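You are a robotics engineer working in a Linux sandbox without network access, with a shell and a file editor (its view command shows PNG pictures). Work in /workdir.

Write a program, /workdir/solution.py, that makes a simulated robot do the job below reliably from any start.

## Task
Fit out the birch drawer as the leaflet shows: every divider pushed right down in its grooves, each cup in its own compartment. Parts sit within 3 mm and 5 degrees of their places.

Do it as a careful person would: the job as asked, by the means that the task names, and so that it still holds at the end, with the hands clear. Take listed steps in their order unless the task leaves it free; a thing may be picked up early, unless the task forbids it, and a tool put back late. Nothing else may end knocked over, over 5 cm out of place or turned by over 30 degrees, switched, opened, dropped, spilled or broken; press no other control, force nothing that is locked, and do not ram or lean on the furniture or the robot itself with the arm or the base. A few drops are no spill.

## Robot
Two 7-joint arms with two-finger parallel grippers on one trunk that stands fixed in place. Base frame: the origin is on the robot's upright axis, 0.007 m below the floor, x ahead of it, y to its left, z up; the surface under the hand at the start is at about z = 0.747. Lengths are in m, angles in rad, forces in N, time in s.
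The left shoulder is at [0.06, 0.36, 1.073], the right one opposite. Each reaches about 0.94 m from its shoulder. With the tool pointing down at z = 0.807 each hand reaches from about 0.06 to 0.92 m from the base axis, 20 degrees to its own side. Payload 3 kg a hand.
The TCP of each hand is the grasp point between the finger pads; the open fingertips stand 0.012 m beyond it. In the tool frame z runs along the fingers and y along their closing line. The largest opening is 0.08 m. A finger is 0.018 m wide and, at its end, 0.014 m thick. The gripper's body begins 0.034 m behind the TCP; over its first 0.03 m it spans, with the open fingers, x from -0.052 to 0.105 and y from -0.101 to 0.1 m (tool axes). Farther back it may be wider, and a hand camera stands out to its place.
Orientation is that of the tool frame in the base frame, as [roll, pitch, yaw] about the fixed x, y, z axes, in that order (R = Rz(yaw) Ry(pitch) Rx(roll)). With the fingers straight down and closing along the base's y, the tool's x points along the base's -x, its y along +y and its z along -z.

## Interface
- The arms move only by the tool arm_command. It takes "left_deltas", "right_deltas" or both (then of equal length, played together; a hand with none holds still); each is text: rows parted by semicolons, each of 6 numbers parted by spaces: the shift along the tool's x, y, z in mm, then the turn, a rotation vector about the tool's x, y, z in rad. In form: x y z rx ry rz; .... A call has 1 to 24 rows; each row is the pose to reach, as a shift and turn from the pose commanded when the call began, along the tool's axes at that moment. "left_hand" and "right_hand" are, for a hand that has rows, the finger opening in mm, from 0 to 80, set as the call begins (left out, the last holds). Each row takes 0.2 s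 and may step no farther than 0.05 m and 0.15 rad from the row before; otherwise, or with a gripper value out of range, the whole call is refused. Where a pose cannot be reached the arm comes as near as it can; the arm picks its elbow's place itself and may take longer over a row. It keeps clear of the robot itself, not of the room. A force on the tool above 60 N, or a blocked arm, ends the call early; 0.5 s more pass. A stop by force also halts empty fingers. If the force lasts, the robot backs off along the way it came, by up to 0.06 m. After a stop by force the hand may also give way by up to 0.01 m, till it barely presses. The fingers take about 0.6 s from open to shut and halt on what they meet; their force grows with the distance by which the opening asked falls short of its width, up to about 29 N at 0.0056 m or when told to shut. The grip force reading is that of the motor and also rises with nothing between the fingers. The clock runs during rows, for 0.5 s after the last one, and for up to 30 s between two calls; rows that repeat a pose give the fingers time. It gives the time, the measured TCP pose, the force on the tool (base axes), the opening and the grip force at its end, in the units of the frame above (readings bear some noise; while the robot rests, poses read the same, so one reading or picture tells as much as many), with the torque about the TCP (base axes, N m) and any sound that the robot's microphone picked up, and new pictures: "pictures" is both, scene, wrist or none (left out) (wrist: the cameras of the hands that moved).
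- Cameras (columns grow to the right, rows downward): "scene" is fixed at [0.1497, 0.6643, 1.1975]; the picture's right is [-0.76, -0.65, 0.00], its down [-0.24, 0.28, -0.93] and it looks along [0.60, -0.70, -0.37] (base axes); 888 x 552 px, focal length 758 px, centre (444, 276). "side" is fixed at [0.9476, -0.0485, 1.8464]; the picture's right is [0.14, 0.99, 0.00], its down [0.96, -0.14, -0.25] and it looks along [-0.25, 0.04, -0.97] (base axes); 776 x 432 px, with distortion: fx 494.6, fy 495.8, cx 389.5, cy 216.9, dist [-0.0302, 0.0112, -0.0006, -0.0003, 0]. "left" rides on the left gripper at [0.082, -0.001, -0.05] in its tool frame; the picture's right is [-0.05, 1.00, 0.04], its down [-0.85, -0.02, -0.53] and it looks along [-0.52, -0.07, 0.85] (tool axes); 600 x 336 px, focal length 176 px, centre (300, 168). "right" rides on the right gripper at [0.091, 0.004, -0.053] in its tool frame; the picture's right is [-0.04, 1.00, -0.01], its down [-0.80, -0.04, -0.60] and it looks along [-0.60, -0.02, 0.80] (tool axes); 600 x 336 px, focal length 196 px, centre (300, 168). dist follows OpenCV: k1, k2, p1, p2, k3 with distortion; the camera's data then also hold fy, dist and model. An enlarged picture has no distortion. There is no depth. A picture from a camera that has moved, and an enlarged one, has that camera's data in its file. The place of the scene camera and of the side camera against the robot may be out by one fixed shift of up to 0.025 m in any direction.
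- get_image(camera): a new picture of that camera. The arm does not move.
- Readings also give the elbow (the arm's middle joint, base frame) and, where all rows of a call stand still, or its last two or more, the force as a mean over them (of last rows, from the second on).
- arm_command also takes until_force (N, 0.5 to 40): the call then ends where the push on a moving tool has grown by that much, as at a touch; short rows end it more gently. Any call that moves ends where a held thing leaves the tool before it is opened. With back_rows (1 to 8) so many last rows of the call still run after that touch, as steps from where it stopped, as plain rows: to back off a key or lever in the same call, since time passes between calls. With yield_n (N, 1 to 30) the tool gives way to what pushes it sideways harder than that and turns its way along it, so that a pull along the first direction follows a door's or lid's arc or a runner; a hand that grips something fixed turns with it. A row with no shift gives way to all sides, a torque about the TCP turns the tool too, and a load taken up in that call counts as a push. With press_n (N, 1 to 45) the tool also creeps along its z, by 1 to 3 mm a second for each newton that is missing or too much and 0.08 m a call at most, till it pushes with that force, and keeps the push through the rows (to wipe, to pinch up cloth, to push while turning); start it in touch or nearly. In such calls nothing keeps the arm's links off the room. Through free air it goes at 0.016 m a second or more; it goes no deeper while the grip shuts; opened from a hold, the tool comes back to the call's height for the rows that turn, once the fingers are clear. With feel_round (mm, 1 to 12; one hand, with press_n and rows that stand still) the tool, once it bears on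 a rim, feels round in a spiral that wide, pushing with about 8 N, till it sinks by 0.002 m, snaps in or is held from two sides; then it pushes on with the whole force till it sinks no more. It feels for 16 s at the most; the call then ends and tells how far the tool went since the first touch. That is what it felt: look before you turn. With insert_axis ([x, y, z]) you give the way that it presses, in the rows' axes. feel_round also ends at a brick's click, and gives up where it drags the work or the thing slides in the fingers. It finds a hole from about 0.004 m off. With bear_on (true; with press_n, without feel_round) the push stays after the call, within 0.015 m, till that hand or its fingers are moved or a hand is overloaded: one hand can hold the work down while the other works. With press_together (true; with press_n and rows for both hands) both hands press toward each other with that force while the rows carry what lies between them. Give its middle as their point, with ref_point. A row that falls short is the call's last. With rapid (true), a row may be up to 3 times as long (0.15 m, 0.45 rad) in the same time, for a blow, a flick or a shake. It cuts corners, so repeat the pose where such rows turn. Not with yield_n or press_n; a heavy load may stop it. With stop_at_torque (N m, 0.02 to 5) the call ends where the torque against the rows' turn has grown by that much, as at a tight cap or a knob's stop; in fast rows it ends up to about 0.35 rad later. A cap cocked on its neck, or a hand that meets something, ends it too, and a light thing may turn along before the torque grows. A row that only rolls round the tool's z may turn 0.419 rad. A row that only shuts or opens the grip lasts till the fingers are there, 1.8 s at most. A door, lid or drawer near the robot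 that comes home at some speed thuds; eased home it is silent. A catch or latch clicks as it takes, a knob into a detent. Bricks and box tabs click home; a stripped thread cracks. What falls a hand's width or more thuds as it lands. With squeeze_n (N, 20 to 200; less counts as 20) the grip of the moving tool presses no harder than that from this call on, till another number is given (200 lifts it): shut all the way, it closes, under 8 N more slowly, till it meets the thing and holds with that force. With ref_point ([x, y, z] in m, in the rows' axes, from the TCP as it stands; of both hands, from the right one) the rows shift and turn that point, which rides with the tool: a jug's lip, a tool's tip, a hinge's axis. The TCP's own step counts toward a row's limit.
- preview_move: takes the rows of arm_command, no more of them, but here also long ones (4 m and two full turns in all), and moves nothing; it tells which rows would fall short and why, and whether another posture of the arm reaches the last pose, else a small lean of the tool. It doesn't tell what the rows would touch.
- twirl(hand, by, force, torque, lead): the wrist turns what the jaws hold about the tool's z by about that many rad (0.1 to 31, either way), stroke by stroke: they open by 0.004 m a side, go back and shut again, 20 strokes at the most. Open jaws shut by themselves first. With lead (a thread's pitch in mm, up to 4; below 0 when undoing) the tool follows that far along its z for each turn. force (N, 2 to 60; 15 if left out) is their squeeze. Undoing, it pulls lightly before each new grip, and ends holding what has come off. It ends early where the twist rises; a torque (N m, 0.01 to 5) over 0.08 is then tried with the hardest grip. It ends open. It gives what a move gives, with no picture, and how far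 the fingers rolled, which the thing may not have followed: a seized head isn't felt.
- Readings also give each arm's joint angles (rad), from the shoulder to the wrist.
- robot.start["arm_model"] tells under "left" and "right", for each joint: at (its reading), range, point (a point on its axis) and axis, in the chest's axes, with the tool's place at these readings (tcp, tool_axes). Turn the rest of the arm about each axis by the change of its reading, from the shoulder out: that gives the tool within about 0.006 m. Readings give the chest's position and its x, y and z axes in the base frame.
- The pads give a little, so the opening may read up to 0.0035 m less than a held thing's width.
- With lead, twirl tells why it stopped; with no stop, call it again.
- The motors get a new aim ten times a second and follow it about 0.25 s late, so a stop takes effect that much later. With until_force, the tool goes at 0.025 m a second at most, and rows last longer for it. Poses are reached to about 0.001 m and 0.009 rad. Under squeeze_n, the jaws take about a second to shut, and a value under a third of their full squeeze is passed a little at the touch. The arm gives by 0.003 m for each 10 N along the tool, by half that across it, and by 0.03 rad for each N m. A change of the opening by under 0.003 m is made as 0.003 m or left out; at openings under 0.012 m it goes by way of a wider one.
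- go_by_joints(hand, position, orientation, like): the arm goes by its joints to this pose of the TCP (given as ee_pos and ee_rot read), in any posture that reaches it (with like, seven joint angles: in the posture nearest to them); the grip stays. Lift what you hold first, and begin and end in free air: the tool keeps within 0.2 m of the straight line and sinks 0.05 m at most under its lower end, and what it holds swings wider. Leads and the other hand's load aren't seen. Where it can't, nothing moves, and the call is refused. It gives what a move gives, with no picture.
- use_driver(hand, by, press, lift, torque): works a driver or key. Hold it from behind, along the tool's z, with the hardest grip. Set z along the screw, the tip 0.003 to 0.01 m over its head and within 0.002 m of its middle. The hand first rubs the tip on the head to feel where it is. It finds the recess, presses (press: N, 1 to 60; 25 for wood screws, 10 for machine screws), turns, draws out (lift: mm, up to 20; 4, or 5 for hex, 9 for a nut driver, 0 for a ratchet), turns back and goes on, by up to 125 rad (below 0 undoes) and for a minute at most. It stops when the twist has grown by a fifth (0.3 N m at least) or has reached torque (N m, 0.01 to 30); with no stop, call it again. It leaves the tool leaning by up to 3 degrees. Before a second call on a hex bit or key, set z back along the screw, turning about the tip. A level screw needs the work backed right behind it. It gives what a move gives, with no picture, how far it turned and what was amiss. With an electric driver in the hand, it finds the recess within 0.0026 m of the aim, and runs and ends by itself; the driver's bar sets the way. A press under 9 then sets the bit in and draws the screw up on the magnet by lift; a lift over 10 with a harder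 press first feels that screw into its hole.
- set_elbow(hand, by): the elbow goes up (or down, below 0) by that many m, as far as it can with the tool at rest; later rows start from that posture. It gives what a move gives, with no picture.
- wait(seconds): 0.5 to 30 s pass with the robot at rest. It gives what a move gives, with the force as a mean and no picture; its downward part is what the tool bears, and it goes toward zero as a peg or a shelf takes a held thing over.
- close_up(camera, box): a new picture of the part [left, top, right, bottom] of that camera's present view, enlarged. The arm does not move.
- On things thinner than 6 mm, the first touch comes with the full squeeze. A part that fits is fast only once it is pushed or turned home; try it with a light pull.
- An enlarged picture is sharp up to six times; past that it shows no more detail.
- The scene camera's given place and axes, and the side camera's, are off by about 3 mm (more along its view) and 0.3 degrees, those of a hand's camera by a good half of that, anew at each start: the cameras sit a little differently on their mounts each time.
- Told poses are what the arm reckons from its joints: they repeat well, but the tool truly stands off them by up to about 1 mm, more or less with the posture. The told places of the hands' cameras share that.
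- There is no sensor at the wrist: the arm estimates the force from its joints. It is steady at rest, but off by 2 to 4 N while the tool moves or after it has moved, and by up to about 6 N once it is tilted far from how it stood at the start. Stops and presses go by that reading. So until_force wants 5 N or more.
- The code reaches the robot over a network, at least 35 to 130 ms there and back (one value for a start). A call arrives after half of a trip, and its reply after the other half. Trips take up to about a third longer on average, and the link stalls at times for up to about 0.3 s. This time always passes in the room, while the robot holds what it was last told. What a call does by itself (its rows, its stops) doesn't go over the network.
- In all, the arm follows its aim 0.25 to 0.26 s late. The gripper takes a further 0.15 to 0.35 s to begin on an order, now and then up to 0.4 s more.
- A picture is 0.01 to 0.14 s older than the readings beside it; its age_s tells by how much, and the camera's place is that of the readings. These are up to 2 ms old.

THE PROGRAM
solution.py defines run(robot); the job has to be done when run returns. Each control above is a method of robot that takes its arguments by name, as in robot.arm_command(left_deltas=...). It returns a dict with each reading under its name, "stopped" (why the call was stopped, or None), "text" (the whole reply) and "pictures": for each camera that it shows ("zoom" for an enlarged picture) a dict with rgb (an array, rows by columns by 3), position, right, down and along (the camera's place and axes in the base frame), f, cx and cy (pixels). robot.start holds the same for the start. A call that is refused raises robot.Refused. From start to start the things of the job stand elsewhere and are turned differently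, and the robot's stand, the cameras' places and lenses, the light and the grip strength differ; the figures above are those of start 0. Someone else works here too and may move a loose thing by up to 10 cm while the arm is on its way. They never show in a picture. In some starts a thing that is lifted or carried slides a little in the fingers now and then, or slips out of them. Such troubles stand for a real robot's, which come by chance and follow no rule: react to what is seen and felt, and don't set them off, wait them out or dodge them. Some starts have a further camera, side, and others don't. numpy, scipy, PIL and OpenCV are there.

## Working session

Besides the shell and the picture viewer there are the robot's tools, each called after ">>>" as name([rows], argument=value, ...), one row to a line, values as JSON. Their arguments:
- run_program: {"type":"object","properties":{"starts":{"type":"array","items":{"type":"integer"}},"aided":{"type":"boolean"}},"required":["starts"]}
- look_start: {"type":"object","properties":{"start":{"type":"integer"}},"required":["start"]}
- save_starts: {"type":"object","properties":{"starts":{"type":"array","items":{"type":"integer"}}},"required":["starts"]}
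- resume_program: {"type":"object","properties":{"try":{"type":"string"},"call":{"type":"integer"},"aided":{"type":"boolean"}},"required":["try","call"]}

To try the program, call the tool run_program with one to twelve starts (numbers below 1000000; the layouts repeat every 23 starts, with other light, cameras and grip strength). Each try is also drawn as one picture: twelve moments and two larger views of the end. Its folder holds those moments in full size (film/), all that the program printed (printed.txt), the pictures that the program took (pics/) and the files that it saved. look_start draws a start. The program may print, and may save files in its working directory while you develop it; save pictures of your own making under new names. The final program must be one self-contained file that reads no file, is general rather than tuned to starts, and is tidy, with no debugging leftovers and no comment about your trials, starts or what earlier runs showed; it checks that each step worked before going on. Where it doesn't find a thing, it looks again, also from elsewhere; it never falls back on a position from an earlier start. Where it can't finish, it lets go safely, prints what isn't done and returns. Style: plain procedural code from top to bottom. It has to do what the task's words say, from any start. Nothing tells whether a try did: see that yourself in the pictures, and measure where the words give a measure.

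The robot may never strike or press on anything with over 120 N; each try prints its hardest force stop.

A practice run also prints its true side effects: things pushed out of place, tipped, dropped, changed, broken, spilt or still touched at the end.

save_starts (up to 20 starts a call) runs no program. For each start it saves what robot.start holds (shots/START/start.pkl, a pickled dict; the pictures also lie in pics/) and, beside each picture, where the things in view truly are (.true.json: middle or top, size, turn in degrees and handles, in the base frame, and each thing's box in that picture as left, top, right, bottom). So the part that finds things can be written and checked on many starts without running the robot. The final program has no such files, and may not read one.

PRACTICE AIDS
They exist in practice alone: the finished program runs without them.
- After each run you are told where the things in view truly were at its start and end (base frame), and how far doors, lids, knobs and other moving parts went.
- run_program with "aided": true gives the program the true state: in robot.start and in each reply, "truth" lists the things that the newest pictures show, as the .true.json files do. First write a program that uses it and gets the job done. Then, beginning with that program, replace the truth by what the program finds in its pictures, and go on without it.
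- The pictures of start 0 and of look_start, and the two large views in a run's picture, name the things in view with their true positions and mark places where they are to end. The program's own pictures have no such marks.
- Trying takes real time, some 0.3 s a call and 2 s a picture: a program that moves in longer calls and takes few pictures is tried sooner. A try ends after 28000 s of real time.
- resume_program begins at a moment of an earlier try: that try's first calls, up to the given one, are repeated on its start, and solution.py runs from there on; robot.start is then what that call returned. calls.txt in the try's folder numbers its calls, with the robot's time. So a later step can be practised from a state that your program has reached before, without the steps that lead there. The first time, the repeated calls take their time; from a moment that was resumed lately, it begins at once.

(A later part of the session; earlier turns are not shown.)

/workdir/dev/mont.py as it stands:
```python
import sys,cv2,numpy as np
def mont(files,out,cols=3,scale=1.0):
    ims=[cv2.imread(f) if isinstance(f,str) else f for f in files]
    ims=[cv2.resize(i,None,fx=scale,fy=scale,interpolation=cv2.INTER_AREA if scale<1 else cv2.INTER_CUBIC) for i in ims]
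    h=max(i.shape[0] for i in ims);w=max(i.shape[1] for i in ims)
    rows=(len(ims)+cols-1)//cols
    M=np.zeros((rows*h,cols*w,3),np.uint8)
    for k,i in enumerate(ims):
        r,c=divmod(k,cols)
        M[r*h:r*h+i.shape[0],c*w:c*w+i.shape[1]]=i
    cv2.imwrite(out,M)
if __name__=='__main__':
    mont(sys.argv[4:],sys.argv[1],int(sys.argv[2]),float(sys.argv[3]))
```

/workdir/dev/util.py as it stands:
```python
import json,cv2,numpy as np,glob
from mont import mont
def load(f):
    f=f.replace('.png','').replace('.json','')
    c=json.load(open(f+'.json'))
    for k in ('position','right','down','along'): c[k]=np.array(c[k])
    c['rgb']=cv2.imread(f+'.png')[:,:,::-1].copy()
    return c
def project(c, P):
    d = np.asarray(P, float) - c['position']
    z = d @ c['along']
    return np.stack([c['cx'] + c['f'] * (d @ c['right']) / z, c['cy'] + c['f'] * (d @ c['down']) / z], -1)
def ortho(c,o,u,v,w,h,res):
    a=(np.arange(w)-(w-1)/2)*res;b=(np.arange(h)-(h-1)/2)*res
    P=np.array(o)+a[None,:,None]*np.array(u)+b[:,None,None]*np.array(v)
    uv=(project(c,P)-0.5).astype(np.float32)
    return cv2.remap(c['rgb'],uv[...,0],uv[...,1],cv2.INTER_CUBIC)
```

View /workdir/dev/a3.png

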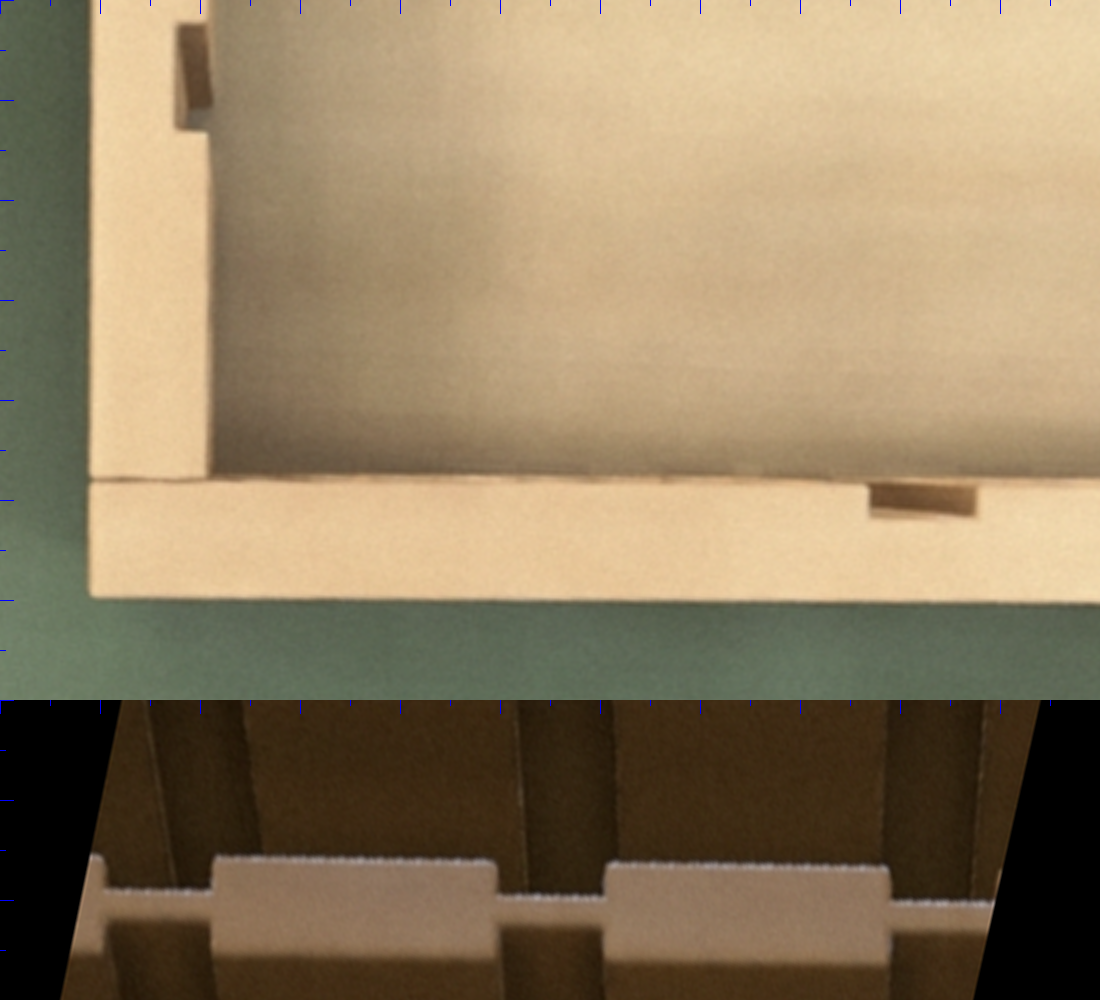

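```bash
mkdir -p /workdir/src && cd /workdir && cat > src/10_motion.py <<'EOF'

# ---------------------------------------------------------------- poses

def turn(vector):
    return Rotation.from_rotvec(vector).as_matrix()


def pose(position, axes=np.eye(3)):
    T = np.eye(4)
    T[:3, :3] = axes
    T[:3, 3] = position
    return T


def upright(x, y, z, yaw):
    return pose([x, y, z], turn(UP * yaw))


def carry(T, points):
    return np.asarray(points, float) @ T[:3, :3].T + T[:3, 3]


def shifted(T, shift):
    return pose(T[:3, 3] + shift, T[:3, :3])


def at_height(T, z):
    return shifted(T, UP * (z - T[2, 3]))


def yaw_of(T):
    return np.arctan2(T[1, 0], T[0, 0])


def wrap(angle, period=2 * np.pi):
    return (angle + period / 2) % period - period / 2


def gap(A, B):
    """Shift and turn that lead from pose A to pose B, in A's axes."""
    D = inv(A) @ B
    return D[:3, 3], Rotation.from_matrix(D[:3, :3]).as_rotvec()


def between(A, B, share):
    shift, spin = gap(A, B)
    return A @ pose(shift * share, turn(spin * share))


def tool_axes(yaw, pitch=0.0, roll=0.0):
    """Fingers down, the camera facing along yaw; a positive pitch lifts the camera."""
    return turn(UP * yaw) @ turn([roll, 0, 0]) @ turn([0, pitch, 0]) @ np.diag([-1.0, 1.0, -1.0])


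# ---------------------------------------------------------------- arms

def posture(hand, T):
    """Distance from shoulder to wrist at this tool pose, and the roll of the last joint."""
    z = T[:3, 2]
    arm = T[:3, 3] - WRIST_BACK * z - S['shoulder'][hand]
    out = arm - (arm @ z) * z
    roll = np.arctan2(-out @ T[:3, 1], -out @ T[:3, 0])
    return np.hypot(norm(out) - WRIST_OUT, arm @ z), wrap(roll - ROLL_MIDDLE) + ROLL_MIDDLE


def reaches(hand, T, stretch=STRETCH):
    distance, roll = posture(hand, T)
    return 0.27 < distance < stretch and abs(roll - ROLL_MIDDLE) < ROLL_SPAN


def tool(hand):
    reading = S['reading']
    return pose(reading[hand + '_ee_pos'], Rotation.from_euler('xyz', reading[hand + '_ee_rot']).as_matrix())


def opening(hand):
    return S['reading'][hand + '_grip_width']


def send(hand, poses, width=None, touching=False, **options):
    """One call with a row for each pose. True if all rows ran."""
    aim = S['aim'][hand]
    rows = []
    for T in poses:
        shift, spin = gap(aim, T)
        rows.append(' '.join('%.5f' % v for v in np.r_[shift * 1000, spin]))
    if width is not None:
        options[hand + '_hand'] = float(np.clip(width * 1000, 0, 80))
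    options[hand + '_deltas'] = '; '.join(rows)
    reading = S['reading'] = S['robot'].arm_command(**options)
    whole = reading['stopped'] is None and 'out of reach' not in reading['text']
    if not whole or 'press_n' in options:
        S['aim'][hand], S['trust'][hand] = tool(hand), 0
    elif touching:
        S['aim'][hand] = poses[-1]
    else:
        # The commanded pose is not told: it is averaged from where the free arm comes to rest.
        astray = norm(gap(poses[-1], tool(hand))[0]) > 0.004
        S['trust'][hand] = 1 if astray else min(S['trust'][hand] + 1, 5)
        S['aim'][hand] = between(poses[-1], tool(hand), 1 / S['trust'][hand])
    return whole


def move(hand, *waypoints, step=0.045, rest=0, **options):
    """Straight lines through the waypoints, then `rest` rows at rest. True if it got there."""
    poses = [S['aim'][hand]]
    for T in waypoints:
        start = poses[-1]
        shift, spin = gap(start, T)
        count = max(1, int(np.ceil(max(norm(shift) / step, norm(spin) / 0.125))))
        poses += [between(start, T, (i + 1) / count) for i in range(count)]
    poses = poses[1:] + poses[-1:] * rest
    for first in range(0, len(poses), 24):
        if not send(hand, poses[first:first + 24], **options):
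            return False
    return True


def travel(hand, goal, height, **options):
    """Up to the height, across with the wrist turning the way its joint allows, and down to the goal."""
    start = S['aim'][hand]
    ends = [at_height(T, max(T[2, 3], height)) for T in (start, goal)]
    yaws, leans = [], []
    for T in ends:
        lean = Rotation.align_vectors([T[:3, 2]], [-UP])[0]
        yaw = yaw_of(pose(np.zeros(3), -lean.as_matrix().T @ T[:3, :3]))
        dx, dy, _ = T[:3, 3] - S['shoulder'][hand]
        unwound = np.arctan2(dy, dx) + posture(hand, T)[1]
        yaws.append(unwound + wrap(yaw - unwound))
        leans.append(lean.as_rotvec())
    sweep = np.hypot(yaws[1] - yaws[0], norm(leans[1] - leans[0]))
    count = max(1, int(np.ceil(max(norm(ends[1][:3, 3] - ends[0][:3, 3]) / 0.044, sweep / 0.115))))
    waypoints = ends[:1] if start[2, 3] < height - 0.002 else []
    for share in np.linspace(0, 1, count + 1)[1:]:
        position, yaw, lean = ((1 - share) * a + share * b for a, b in ([T[:3, 3] for T in ends], yaws, leans))
        waypoints.append(pose(position, turn(lean) @ tool_axes(yaw)))
    return move(hand, *waypoints, goal, **options)
EOF
cat > src/00_head.py <<'EOF'
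import cv2
import numpy as np
from numpy.linalg import inv, norm
from scipy.spatial.transform import Rotation

UP = np.array([0.0, 0.0, 1.0])
HANDS = ('left', 'right')
WRIST_BACK, WRIST_OUT = 0.207, 0.088
STRETCH = 0.712
ROLL_MIDDLE, ROLL_SPAN = -0.785, 2.7
S = {}
EOF
cat > dev/probe1.py <<'EOF'

def project(c, P):
    d = np.asarray(P, float) - c['position']
    z = d @ c['along']
    return np.stack([c['cx'] + c['f'] * (d @ c['right']) / z, c['cy'] + c['f'] * (d @ c['down']) / z], -1)

def zoom_on(robot, h, c, P, k):
    u, v = project(c, P)
    H, W = c['rgb'].shape[:2]
    w, hh = W / k, H / k
    l = min(max(u - w / 2, 0), W - w); t = min(max(v - hh / 2, 0), H - hh)
    return robot.close_up(camera=h, box=[l, t, l + w, t + hh])['pictures']['zoom']

def run(robot):
    import pickle
    S.update(robot=robot, reading=robot.start, shoulder={'left': np.array([0.06, 0.36, 1.073]), 'right': np.array([0.06, -0.36, 1.073])})
    S['aim'] = {h: tool(h) for h in HANDS}; S['trust'] = {h: 2 for h in HANDS}
    T = {t['name']: t for t in robot.start['truth']}
    d = np.array(T['birch drawer']['centre']); top = T['birch drawer']['foot_top_z'][1]; d[2] = top
    mount = {h: carry(inv(tool(h)), robot.start['pictures'][h]['position']) for h in HANDS}
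    out = []
    def keep(tag, h, c):
        out.append(dict(c, tag=tag, hand=h, tool=tool(h), width=opening(h), q=S['reading'][h + '_joint angles']))
        return c
    def look(tag, h, P, az, tilt, dist, zooms=(), **kw):
        for extra in np.arange(0, 0.8, 0.05):
            b = tilt + extra
            R = tool_axes(az, 0.44 - b)
            C = np.array(P) + dist * np.array([-np.cos(az) * np.sin(b), -np.sin(az) * np.sin(b), np.cos(b)])
            G = pose(C - R @ mount[h], R)
            if reaches(h, G, 0.70): break
        ok = travel(h, G, 0.93, rest=4, **kw)
        print(tag, h, ok, round(extra, 2), np.round(posture(h, G), 3), S['reading'][h + '_joint angles'], np.round(gap(G, tool(h))[0] * 1000, 1))
        c = keep(tag, h, robot.get_image(camera=h)['pictures'][h])
        for Q, k in zooms: keep(tag + 'z', h, zoom_on(robot, h, c, Q, k))
        return c
    for h, sg in (('left', 1), ('right', -1)):
        o = 'right' if h == 'left' else 'left'
        travel(o, pose([0.45, -0.5 * sg, 1.05], tool_axes(0)), 1.0)
        look('over', h, [0.68, 0.0, top], -0.3 * sg, 0.3, 0.42)
        look('drawer', h, d, 0.0, 0.15, 0.30, [(d, 1.5)])
        look('drawer', h, d, -1.2 * sg, 0.5, 0.33, [(d, 1.3)])
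        g = d + [0.03, 0.33 * sg, 0]
        look('survey', h, g, -0.5, 0.2, 0.33)
        look('survey', h, g, 0.5, 0.55, 0.33)
        travel(h, pose([0.45, 0.3 * sg, 0.95], tool_axes(0, 0.7)), 0.95, rest=3, width=0.08)
        c = keep('finger', h, robot.get_image(camera=h)['pictures'][h])
        keep('fingerz', h, zoom_on(robot, h, c, tool(h)[:3, 3], 2.2))
        move(h, S['aim'][h], rest=6, width=0.025)
        keep('fingerz', h, zoom_on(robot, h, c, tool(h)[:3, 3], 4))
    pickle.dump(dict(pics=out, truth=robot.start['truth'], start={h: (robot.start['pictures'][h], robot.start[h + '_ee_pos'], robot.start[h + '_ee_rot']) for h in HANDS}), open('data.pkl', 'wb'))
    print('\n' * 3 + ' ' * 2500)
EOF
cat src/00_head.py src/10_motion.py dev/probe1.py > solution.py
```

```text
(no output)
```

>>> run_program(starts=[23], aided=true)

```text
start 23: the program ran to its end; ended at 53 s after 36 calls; force stops 0; side effects: none; picture: runs/006_start23/film.png
truly, at the start (base frame, m): birch drawer middle [0.682, 0.013, 0.775], turned -88.0 degrees; long drawer rail middle [0.849, 0.002, 0.773], turned 94.0 degrees; grooved divider middle [0.73, 0.385, 0.773], turned -169.0 degrees; grooved divider middle [0.737, 0.344, 0.773], turned -169.0 degrees; grooved divider middle [0.745, 0.303, 0.773], turned -169.0 degrees; grooved divider middle [0.753, 0.262, 0.773], turned -169.0 degrees; short divider middle [0.554, -0.254, 0.773], turned -101.0 degrees; short divider middle [0.592, -0.262, 0.773], turned -101.0 degrees; short divider middle [0.63, -0.269, 0.773], turned -101.0 degrees; short divider middle [0.668, -0.276, 0.773], turned -101.0 degrees; short divider middle [0.706, -0.284, 0.773], turned -101.0 degrees; short divider middle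 [0.745, -0.291, 0.773], turned -101.0 degrees; short divider middle [0.783, -0.299, 0.773], turned -101.0 degrees; white organizer cup middle [0.654, -0.386, 0.776], turned -106.0 degrees; blue organizer cup middle [0.944, -0.442, 0.776], turned -52.0 degrees; red organizer cup middle [0.798, -0.437, 0.776], turned -105.0 degrees
truly, at the end (base frame, m): birch drawer middle [0.682, 0.013, 0.775], turned -88.0 degrees; long drawer rail middle [0.849, 0.002, 0.773], turned 94.0 degrees; grooved divider middle [0.73, 0.385, 0.773], turned -169.0 degrees; grooved divider middle [0.737, 0.344, 0.773], turned -169.0 degrees; grooved divider middle [0.745, 0.303, 0.773], turned -169.0 degrees; grooved divider middle [0.753, 0.262, 0.773], turned -169.0 degrees; short divider middle [0.554, -0.254, 0.773], turned -101.0 degrees; short divider middle [0.592, -0.262, 0.773], turned -101.0 degrees; short divider middle [0.63, -0.269, 0.773], turned -101.0 degrees; short divider middle [0.668, -0.276, 0.773], turned -101.0 degrees; short divider middle [0.706, -0.284, 0.773], turned -101.0 degrees; short divider middle [0.745, -0.291, 0.773], turned -101.0 degrees; short divider middle [0.783, -0.299, 0.773], turned -101.0 degrees; white organizer cup middle [0.654, -0.386, 0.776], turned -106.0 degrees; blue organizer cup middle [0.944, -0.442, 0.776], turned -52.0 degrees; red organizer cup middle [0.798, -0.437, 0.776], turned -105.0 degrees
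```

```bash
cd /workdir && ls runs/006_start23; head -10 runs/006_start23/printed.txt; python3 -c "
import sys,pickle; sys.path.insert(0,'dev')
from util import *
d=pickle.load(open('runs/006_start23/data.pkl','rb'))
mont([p['rgb'][::-1,::-1,::-1] for p in d['pics']],'dev/a4.png',4,0.7)
"
```

```text
calls.txt
data.pkl
film
film.png
pics
printed.txt
solution.py
over left True 0.0 [0.677 0.246] [0.386, 0.504, 0.211, 1.162, -0.065, 1.618, 0.283] [ 0.2 -0.2 -0.4]
drawer left True 0.1 [0.683 0.509] [0.382, 0.714, 0.161, 1.107, -0.012, 1.497, 0.511] [0.4 0.1 0.1]
drawer left True 0.0 [ 0.592 -0.761] [0.148, 0.356, 0.326, 1.677, -0.084, 1.086, -0.709] [-0.   0.3 -0.5]
survey left True 0.0 [ 0.65 -0.48] [-0.002, 0.508, 0.082, 1.358, -0.134, 1.499, -0.408] [-0.1 -0.1  0.7]
survey left True 0.0 [0.506 0.601] [0.096, 0.086, 0.014, 2.058, -0.079, 0.904, 0.658] [-0.2 -0.4  0.3]
over right True 0.0 [ 0.676 -0.253] [0.342, 0.515, 0.288, 1.168, -0.099, 1.611, 0.305] [0.5 0.9 0.7]
drawer right True 0.1 [ 0.696 -0.546] [0.391, 0.799, 0.23, 0.979, -0.068, 1.536, 0.572] [-0.1  0.6  0.1]
drawer right True 0.0 [0.598 0.72 ] [0.119, 0.398, 0.415, 1.646, -0.134, 1.089, -0.641] [-0.   0.   0.1]
survey right True 0.0 [ 0.648 -0.576] [-0.026, 0.51, 0.075, 1.368, 0.089, 1.475, 0.524] [ 0.1 -0.   0.7]
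survey right True 0.0 [0.5   0.491] [-0.141, 0.079, 0.147, 2.08, 0.051, 0.888, -0.522] [-0.3 -0.1  0. ]
```

View /workdir/dev/a4.png

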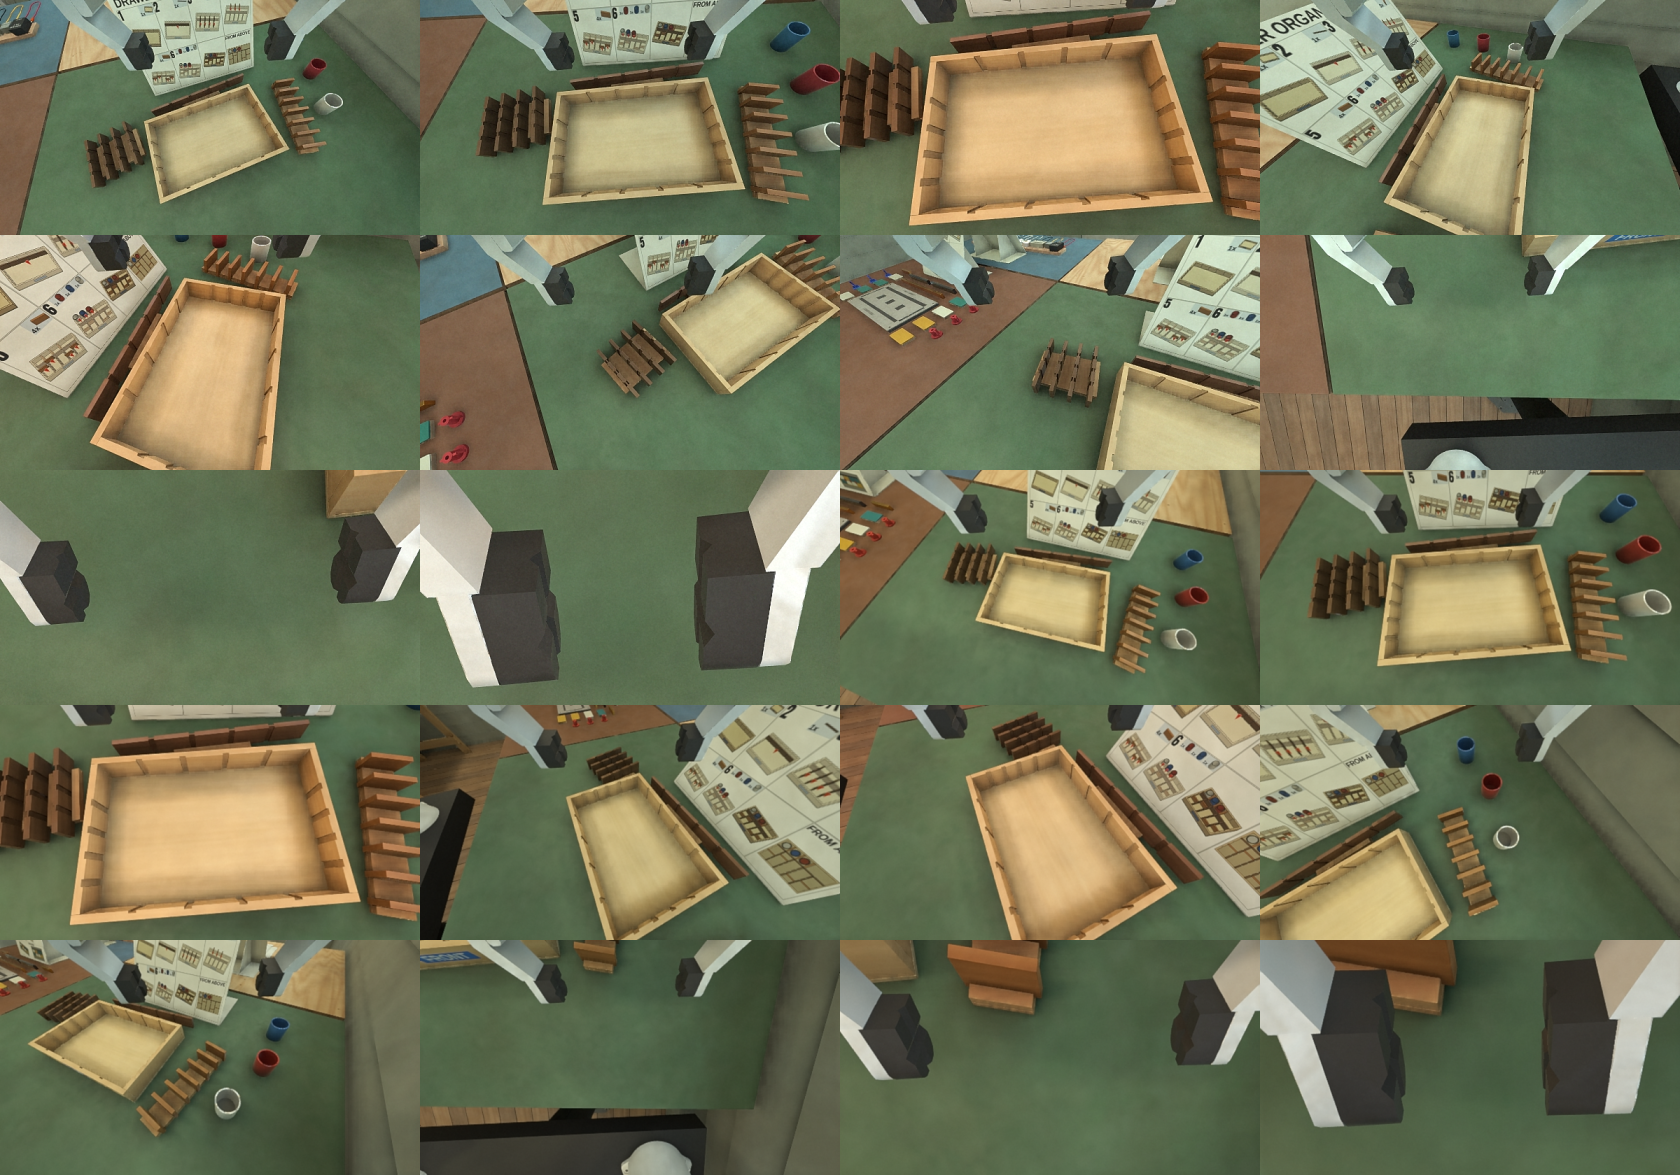

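```bash
cd /workdir && sed -i "s/^ROLL_MIDDLE, ROLL_SPAN = .*/ROLL_MIDDLE, ROLL_SPAN = {'left': -0.785, 'right': 0.785}, 2.7/" src/00_head.py && sed -i "s/wrap(roll - ROLL_MIDDLE) + ROLL_MIDDLE/wrap(roll - ROLL_MIDDLE[hand]) + ROLL_MIDDLE[hand]/; s/abs(roll - ROLL_MIDDLE) < ROLL_SPAN/abs(roll - ROLL_MIDDLE[hand]) < ROLL_SPAN/" src/10_motion.py && cat src/00_head.py src/10_motion.py dev/probe1.py > solution.py
```

```text
(no output)
```

>>> run_program(starts=[24,25,27,29,30,31,32,34], aided=true)

```text
start 24: the program ran to its end; ended at 52 s after 36 calls; force stops 0; side effects: none; picture: runs/007_start24/film.png
truly, at the start (base frame, m): birch drawer middle [0.692, -0.081, 0.772], turned -101.0 degrees; long drawer rail middle [0.9, -0.136, 0.77], turned 90.0 degrees; grooved divider middle [0.757, 0.333, 0.77], turned 165.0 degrees; grooved divider middle [0.745, 0.286, 0.77], turned 165.0 degrees; grooved divider middle [0.732, 0.239, 0.77], turned 165.0 degrees; grooved divider middle [0.719, 0.192, 0.77], turned 165.0 degrees; short divider middle [0.538, -0.353, 0.77], turned -100.0 degrees; short divider middle [0.585, -0.344, 0.77], turned -101.0 degrees; short divider middle [0.629, -0.353, 0.77], turned -101.0 degrees; short divider middle [0.674, -0.362, 0.77], turned -101.0 degrees; short divider middle [0.718, -0.371, 0.77], turned -101.0 degrees; short divider middle [0.759, -0.393, 0.77], turned -101.0 degrees; short divider middle [0.807, -0.389, 0.77], turned -101.0 degrees; white organizer cup middle [0.885, -0.509, 0.773], turned -124.0 degrees; blue organizer cup middle [0.756, -0.498, 0.773], turned -47.0 degrees; red organizer cup middle [0.638, -0.481, 0.773], turned -141.0 degrees
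truly, at the end (base frame, m): birch drawer middle [0.692, -0.081, 0.772], turned -101.0 degrees; long drawer rail middle [0.9, -0.136, 0.77], turned 90.0 degrees; grooved divider middle [0.757, 0.333, 0.77], turned 165.0 degrees; grooved divider middle [0.745, 0.286, 0.77], turned 165.0 degrees; grooved divider middle [0.732, 0.239, 0.77], turned 165.0 degrees; grooved divider middle [0.719, 0.192, 0.77], turned 165.0 degrees; short divider middle [0.538, -0.353, 0.77], turned -100.0 degrees; short divider middle [0.585, -0.344, 0.77], turned -101.0 degrees; short divider middle [0.629, -0.353, 0.77], turned -101.0 degrees; short divider middle [0.674, -0.362, 0.77], turned -101.0 degrees; short divider middle [0.718, -0.371, 0.77], turned -101.0 degrees; short divider middle [0.759, -0.393, 0.77], turned -101.0 degrees; short divider middle [0.807, -0.389, 0.77], turned -101.0 degrees; white organizer cup middle [0.885, -0.509, 0.773], turned -124.0 degrees; blue organizer cup middle [0.756, -0.498, 0.773], turned -47.0 degrees; red organizer cup middle [0.638, -0.481, 0.773], turned -141.0 degrees

start 25: the program ran to its end; ended at 52 s after 36 calls; force stops 0; side effects: none; picture: runs/007_start25/film.png
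truly, at the start (base frame, m): birch drawer middle [0.63, -0.035, 0.775], turned -91.0 degrees; long drawer rail middle [0.873, 0.006, 0.773], turned 88.0 degrees; grooved divider middle [0.705, 0.36, 0.773], turned 155.0 degrees; grooved divider middle [0.686, 0.319, 0.773], turned 155.0 degrees; grooved divider middle [0.668, 0.278, 0.773], turned -25.0 degrees; grooved divider middle [0.649, 0.237, 0.773], turned -25.0 degrees; short divider middle [0.551, -0.33, 0.773], turned -94.0 degrees; short divider middle [0.593, -0.333, 0.773], turned -94.0 degrees; short divider middle [0.634, -0.34, 0.773], turned -94.0 degrees; short divider middle [0.677, -0.338, 0.773], turned -94.0 degrees; short divider middle [0.719, -0.34, 0.773], turned -94.0 degrees; short divider middle [0.761, -0.337, 0.773], turned -94.0 degrees; short divider middle [0.803, -0.346, 0.773], turned -94.0 degrees; white organizer cup middle [0.648, -0.429, 0.775], turned -104.0 degrees; blue organizer cup middle [0.731, -0.498, 0.775], turned 107.0 degrees; red organizer cup middle [0.862, -0.449, 0.775], turned -101.0 degrees
truly, at the end (base frame, m): birch drawer middle [0.63, -0.035, 0.775], turned -91.0 degrees; long drawer rail middle [0.873, 0.006, 0.773], turned 88.0 degrees; grooved divider middle [0.705, 0.36, 0.773], turned 155.0 degrees; grooved divider middle [0.686, 0.319, 0.773], turned 155.0 degrees; grooved divider middle [0.668, 0.278, 0.773], turned -25.0 degrees; grooved divider middle [0.649, 0.237, 0.773], turned -25.0 degrees; short divider middle [0.551, -0.33, 0.773], turned -94.0 degrees; short divider middle [0.593, -0.333, 0.773], turned -94.0 degrees; short divider middle [0.634, -0.34, 0.773], turned -94.0 degrees; short divider middle [0.677, -0.338, 0.773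], turned -94.0 degrees; short divider middle [0.719, -0.34, 0.773], turned -94.0 degrees; short divider middle [0.761, -0.337, 0.773], turned -94.0 degrees; short divider middle [0.803, -0.346, 0.773], turned -94.0 degrees; white organizer cup middle [0.648, -0.429, 0.775], turned -104.0 degrees; blue organizer cup middle [0.731, -0.498, 0.775], turned 107.0 degrees; red organizer cup middle [0.862, -0.449, 0.775], turned -101.0 degrees

start 27: the program ran to its end; ended at 54 s after 36 calls; force stops 0; side effects: none; picture: runs/007_start27/film.png
truly, at the start (base frame, m): birch drawer middle [0.668, -0.221, 0.768], turned -94.0 degrees; long drawer rail middle [0.856, -0.26, 0.766], turned 81.0 degrees; grooved divider middle [0.848, 0.181, 0.766], turned 154.0 degrees; grooved divider middle [0.829, 0.14, 0.766], turned 154.0 degrees; grooved divider middle [0.816, 0.097, 0.766], turned 155.0 degrees; grooved divider middle [0.79, 0.059, 0.766], turned 154.0 degrees; short divider middle [0.536, -0.476, 0.766], turned -104.0 degrees; short divider middle [0.578, -0.479, 0.766], turned -102.0 degrees; short divider middle [0.617, -0.496, 0.766], turned -104.0 degrees; short divider middle [0.658, -0.507, 0.766], turned -104.0 degrees; short divider middle [0.699, -0.517, 0.766], turned -104.0 degrees; short divider middle [0.739, -0.528, 0.766], turned -104.0 degrees; short divider middle [0.779, -0.541, 0.766], turned -106.0 degrees; white organizer cup middle [0.842, -0.599, 0.769], turned -78.0 degrees; blue organizer cup middle [0.646, -0.656, 0.769], turned -162.0 degrees; red organizer cup middle [0.516, -0.569, 0.769], turned -23.0 degrees
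truly, at the end (base frame, m): birch drawer middle [0.668, -0.221, 0.768], turned -94.0 degrees; long drawer rail middle [0.856, -0.26, 0.766], turned 81.0 degrees; grooved divider middle [0.848, 0.181, 0.766], turned 154.0 degrees; grooved divider middle [0.829, 0.14, 0.766], turned 154.0 degrees; grooved divider middle [0.816, 0.097, 0.766], turned 155.0 degrees; grooved divider middle [0.79, 0.059, 0.766], turned 154.0 degrees; short divider middle [0.536, -0.476, 0.766], turned -104.0 degrees; short divider middle [0.578, -0.479, 0.766], turned -102.0 degrees; short divider middle [0.617, -0.496, 0.766], turned -104.0 degrees; short divider middle [0.658, -0.507, 0.766], turned -104.0 degrees; short divider middle [0.699, -0.517, 0.766], turned -104.0 degrees; short divider middle [0.739, -0.528, 0.766], turned -104.0 degrees; short divider middle [0.779, -0.541, 0.766], turned -106.0 degrees; white organizer cup middle [0.842, -0.599, 0.769], turned -78.0 degrees; blue organizer cup middle [0.646, -0.656, 0.769], turned -162.0 degrees; red organizer cup middle [0.516, -0.569, 0.769], turned -23.0 degrees

start 29: the program ran to its end; ended at 53 s after 36 calls; force stops 0; side effects: none; picture: runs/007_start29/film.png
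truly, at the start (base frame, m): birch drawer middle [0.617, 0.024, 0.775], turned -87.0 degrees; long drawer rail middle [0.84, -0.038, 0.773], turned 100.0 degrees; grooved divider middle [0.718, 0.416, 0.773], turned 138.0 degrees; grooved divider middle [0.698, 0.373, 0.773], turned 139.0 degrees; grooved divider middle [0.657, 0.349, 0.773], turned 138.0 degrees; grooved divider middle [0.627, 0.315, 0.773], turned 138.0 degrees; short divider middle [0.532, -0.289, 0.773], turned -93.0 degrees; short divider middle [0.574, -0.291, 0.773], turned -93.0 degrees; short divider middle [0.616, -0.293, 0.773], turned -93.0 degrees; short divider middle [0.658, -0.295, 0.773], turned -93.0 degrees; short divider middle [0.7, -0.297, 0.773], turned -93.0 degrees; short divider middle [0.743, -0.299, 0.773], turned -93.0 degrees; short divider middle [0.785, -0.301, 0.773], turned -93.0 degrees; white organizer cup middle [0.752, -0.402, 0.775], turned -91.0 degrees; blue organizer cup middle [0.623, -0.419, 0.775], turned 13.0 degrees; red organizer cup middle [0.912, -0.403, 0.775], turned -82.0 degrees
truly, at the end (base frame, m): birch drawer middle [0.617, 0.024, 0.775], turned -87.0 degrees; long drawer rail middle [0.84, -0.038, 0.773], turned 100.0 degrees; grooved divider middle [0.718, 0.416, 0.773], turned 138.0 degrees; grooved divider middle [0.698, 0.373, 0.773], turned 139.0 degrees; grooved divider middle [0.657, 0.349, 0.773], turned 138.0 degrees; grooved divider middle [0.627, 0.315, 0.773], turned 138.0 degrees; short divider middle [0.532, -0.289, 0.773], turned -93.0 degrees; short divider middle [0.574, -0.291, 0.773], turned -93.0 degrees; short divider middle [0.616, -0.293, 0.773], turned -93.0 degrees; short divider middle [0.658, -0.295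, 0.773], turned -93.0 degrees; short divider middle [0.7, -0.297, 0.773], turned -93.0 degrees; short divider middle [0.743, -0.299, 0.773], turned -93.0 degrees; short divider middle [0.785, -0.301, 0.773], turned -93.0 degrees; white organizer cup middle [0.752, -0.402, 0.775], turned -91.0 degrees; blue organizer cup middle [0.623, -0.419, 0.775], turned 13.0 degrees; red organizer cup middle [0.912, -0.403, 0.775], turned -82.0 degrees

start 30: the program ran to its end; ended at 51 s after 36 calls; force stops 0; side effects: none; picture: runs/007_start30/film.png
truly, at the start (base frame, m): birch drawer middle [0.644, 0.011, 0.779], turned 100.0 degrees; long drawer rail middle [0.88, -0.02, 0.777], turned 84.0 degrees; grooved divider middle [0.738, 0.433, 0.777], turned 164.0 degrees; grooved divider middle [0.726, 0.392, 0.777], turned 164.0 degrees; grooved divider middle [0.714, 0.35, 0.777], turned 164.0 degrees; grooved divider middle [0.703, 0.308, 0.777], turned 164.0 degrees; short divider middle [0.606, -0.283, 0.777], turned -91.0 degrees; short divider middle [0.646, -0.284, 0.777], turned -91.0 degrees; short divider middle [0.687, -0.284, 0.777], turned -91.0 degrees; short divider middle [0.727, -0.285, 0.777], turned -91.0 degrees; short divider middle [0.767, -0.292, 0.777], turned -93.0 degrees; short divider middle [0.807, -0.286, 0.777], turned -91.0 degrees; short divider middle [0.848, -0.287, 0.777], turned -91.0 degrees; white organizer cup middle [0.783, -0.445, 0.779], turned -82.0 degrees; blue organizer cup middle [0.509, -0.278, 0.779], turned 130.0 degrees; red organizer cup middle [0.92, -0.357, 0.779], turned -57.0 degrees
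truly, at the end (base frame, m): birch drawer middle [0.644, 0.011, 0.779], turned 100.0 degrees; long drawer rail middle [0.88, -0.02, 0.777], turned 84.0 degrees; grooved divider middle [0.738, 0.433, 0.777], turned 164.0 degrees; grooved divider middle [0.726, 0.392, 0.777], turned 164.0 degrees; grooved divider middle [0.714, 0.35, 0.777], turned 164.0 degrees; grooved divider middle [0.703, 0.308, 0.777], turned 164.0 degrees; short divider middle [0.606, -0.283, 0.777], turned -91.0 degrees; short divider middle [0.646, -0.284, 0.777], turned -91.0 degrees; short divider middle [0.687, -0.284, 0.777], turned -91.0 degrees; short divider middle [0.727, -0.285, 0.777], turned -91.0 degrees; short divider middle [0.767, -0.292, 0.777], turned -93.0 degrees; short divider middle [0.807, -0.286, 0.777], turned -91.0 degrees; short divider middle [0.848, -0.287, 0.777], turned -91.0 degrees; white organizer cup middle [0.783, -0.445, 0.779], turned -82.0 degrees; blue organizer cup middle [0.509, -0.278, 0.779], turned 130.0 degrees; red organizer cup middle [0.92, -0.357, 0.779], turned -57.0 degrees

start 31: the program ran to its end; ended at 52 s after 36 calls; force stops 0; side effects: none; picture: runs/007_start31/film.png
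truly, at the start (base frame, m): birch drawer middle [0.666, -0.002, 0.774], turned -98.0 degrees; long drawer rail middle [0.887, -0.006, 0.772], turned 79.0 degrees; grooved divider middle [0.833, 0.423, 0.772], turned 163.0 degrees; grooved divider middle [0.819, 0.377, 0.772], turned 163.0 degrees; grooved divider middle [0.804, 0.331, 0.772], turned 163.0 degrees; grooved divider middle [0.79, 0.285, 0.772], turned 163.0 degrees; short divider middle [0.568, -0.271, 0.772], turned -99.0 degrees; short divider middle [0.612, -0.277, 0.772], turned -99.0 degrees; short divider middle [0.657, -0.284, 0.772], turned -99.0 degrees; short divider middle [0.699, -0.298, 0.772], turned -99.0 degrees; short divider middle [0.745, -0.297, 0.772], turned -99.0 degrees; short divider middle [0.788, -0.314, 0.772], turned -97.0 degrees; short divider middle [0.834, -0.314, 0.772], turned -97.0 degrees; white organizer cup middle [0.942, -0.386, 0.774], turned -118.0 degrees; blue organizer cup middle [0.732, -0.391, 0.774], turned -128.0 degrees; red organizer cup middle [0.567, -0.411, 0.774], turned 6.0 degrees
truly, at the end (base frame, m): birch drawer middle [0.666, -0.002, 0.774], turned -98.0 degrees; long drawer rail middle [0.887, -0.006, 0.772], turned 79.0 degrees; grooved divider middle [0.833, 0.423, 0.772], turned 163.0 degrees; grooved divider middle [0.819, 0.377, 0.772], turned 163.0 degrees; grooved divider middle [0.804, 0.331, 0.772], turned 163.0 degrees; grooved divider middle [0.79, 0.285, 0.772], turned 163.0 degrees; short divider middle [0.568, -0.271, 0.772], turned -99.0 degrees; short divider middle [0.612, -0.277, 0.772], turned -99.0 degrees; short divider middle [0.657, -0.284, 0.772], turned -99.0 degrees; short divider middle [0.699, -0.298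, 0.772], turned -99.0 degrees; short divider middle [0.745, -0.297, 0.772], turned -99.0 degrees; short divider middle [0.788, -0.314, 0.772], turned -97.0 degrees; short divider middle [0.834, -0.314, 0.772], turned -97.0 degrees; white organizer cup middle [0.942, -0.386, 0.774], turned -118.0 degrees; blue organizer cup middle [0.732, -0.391, 0.774], turned -128.0 degrees; red organizer cup middle [0.567, -0.411, 0.774], turned 6.0 degrees

start 32: the program ran to its end; ended at 51 s after 36 calls; force stops 0; side effects: none; picture: runs/007_start32/film.png
truly, at the start (base frame, m): birch drawer middle [0.666, -0.055, 0.777], turned -90.0 degrees; long drawer rail middle [0.878, -0.012, 0.775], turned 94.0 degrees; grooved divider middle [0.679, 0.34, 0.775], turned 142.0 degrees; grooved divider middle [0.65, 0.303, 0.775], turned 142.0 degrees; grooved divider middle [0.621, 0.267, 0.775], turned 142.0 degrees; grooved divider middle [0.592, 0.23, 0.775], turned 142.0 degrees; short divider middle [0.58, -0.34, 0.775], turned -90.0 degrees; short divider middle [0.624, -0.34, 0.775], turned -90.0 degrees; short divider middle [0.668, -0.339, 0.775], turned -90.0 degrees; short divider middle [0.711, -0.339, 0.775], turned -90.0 degrees; short divider middle [0.756, -0.347, 0.775], turned -90.0 degrees; short divider middle [0.798, -0.338, 0.775], turned -90.0 degrees; short divider middle [0.842, -0.338, 0.775], turned -90.0 degrees; white organizer cup middle [0.745, -0.435, 0.778], turned -93.0 degrees; blue organizer cup middle [0.637, -0.476, 0.778], turned -40.0 degrees; red organizer cup middle [0.955, -0.438, 0.778], turned -64.0 degrees
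truly, at the end (base frame, m): birch drawer middle [0.666, -0.055, 0.777], turned -90.0 degrees; long drawer rail middle [0.878, -0.012, 0.775], turned 94.0 degrees; grooved divider middle [0.679, 0.34, 0.775], turned 142.0 degrees; grooved divider middle [0.65, 0.303, 0.775], turned 142.0 degrees; grooved divider middle [0.621, 0.267, 0.775], turned 142.0 degrees; grooved divider middle [0.592, 0.23, 0.775], turned 142.0 degrees; short divider middle [0.58, -0.34, 0.775], turned -90.0 degrees; short divider middle [0.624, -0.34, 0.775], turned -90.0 degrees; short divider middle [0.668, -0.339, 0.775], turned -90.0 degrees; short divider middle [0.711, -0.339, 0.775], turned -90.0 degrees; short divider middle [0.756, -0.347, 0.775], turned -90.0 degrees; short divider middle [0.798, -0.338, 0.775], turned -90.0 degrees; short divider middle [0.842, -0.338, 0.775], turned -90.0 degrees; white organizer cup middle [0.745, -0.435, 0.778], turned -93.0 degrees; blue organizer cup middle [0.637, -0.476, 0.778], turned -40.0 degrees; red organizer cup middle [0.955, -0.438, 0.778], turned -64.0 degrees

start 34: the program ran to its end; ended at 54 s after 36 calls; force stops 0; side effects: none; picture: runs/007_start34/film.png
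truly, at the start (base frame, m): birch drawer middle [0.706, 0.026, 0.779], turned -96.0 degrees; long drawer rail middle [0.913, 0.08, 0.777], turned 77.0 degrees; grooved divider middle [0.693, 0.471, 0.777], turned 173.0 degrees; grooved divider middle [0.687, 0.424, 0.777], turned 173.0 degrees; grooved divider middle [0.681, 0.376, 0.777], turned 173.0 degrees; grooved divider middle [0.675, 0.329, 0.777], turned 173.0 degrees; short divider middle [0.579, -0.249, 0.777], turned -95.0 degrees; short divider middle [0.622, -0.256, 0.777], turned -94.0 degrees; short divider middle [0.668, -0.257, 0.777], turned -95.0 degrees; short divider middle [0.712, -0.261, 0.777], turned -95.0 degrees; short divider middle [0.757, -0.265, 0.777], turned -95.0 degrees; short divider middle [0.801, -0.28, 0.777], turned -96.0 degrees; short divider middle [0.846, -0.273, 0.777], turned -95.0 degrees; white organizer cup middle [0.868, -0.378, 0.78], turned -92.0 degrees; blue organizer cup middle [0.712, -0.382, 0.78], turned -167.0 degrees; red organizer cup middle [0.632, -0.348, 0.78], turned -102.0 degrees
truly, at the end (base frame, m): birch drawer middle [0.706, 0.026, 0.779], turned -96.0 degrees; long drawer rail middle [0.913, 0.08, 0.777], turned 77.0 degrees; grooved divider middle [0.693, 0.471, 0.777], turned 173.0 degrees; grooved divider middle [0.687, 0.424, 0.777], turned 173.0 degrees; grooved divider middle [0.681, 0.376, 0.777], turned 173.0 degrees; grooved divider middle [0.675, 0.329, 0.777], turned 173.0 degrees; short divider middle [0.579, -0.249, 0.777], turned -95.0 degrees; short divider middle [0.622, -0.256, 0.777], turned -94.0 degrees; short divider middle [0.668, -0.257, 0.777], turned -95.0 degrees; short divider middle [0.712, -0.261, 0.777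], turned -95.0 degrees; short divider middle [0.757, -0.265, 0.777], turned -95.0 degrees; short divider middle [0.801, -0.28, 0.777], turned -96.0 degrees; short divider middle [0.846, -0.273, 0.777], turned -95.0 degrees; white organizer cup middle [0.868, -0.378, 0.78], turned -92.0 degrees; blue organizer cup middle [0.712, -0.382, 0.78], turned -167.0 degrees; red organizer cup middle [0.632, -0.348, 0.78], turned -102.0 degrees
```

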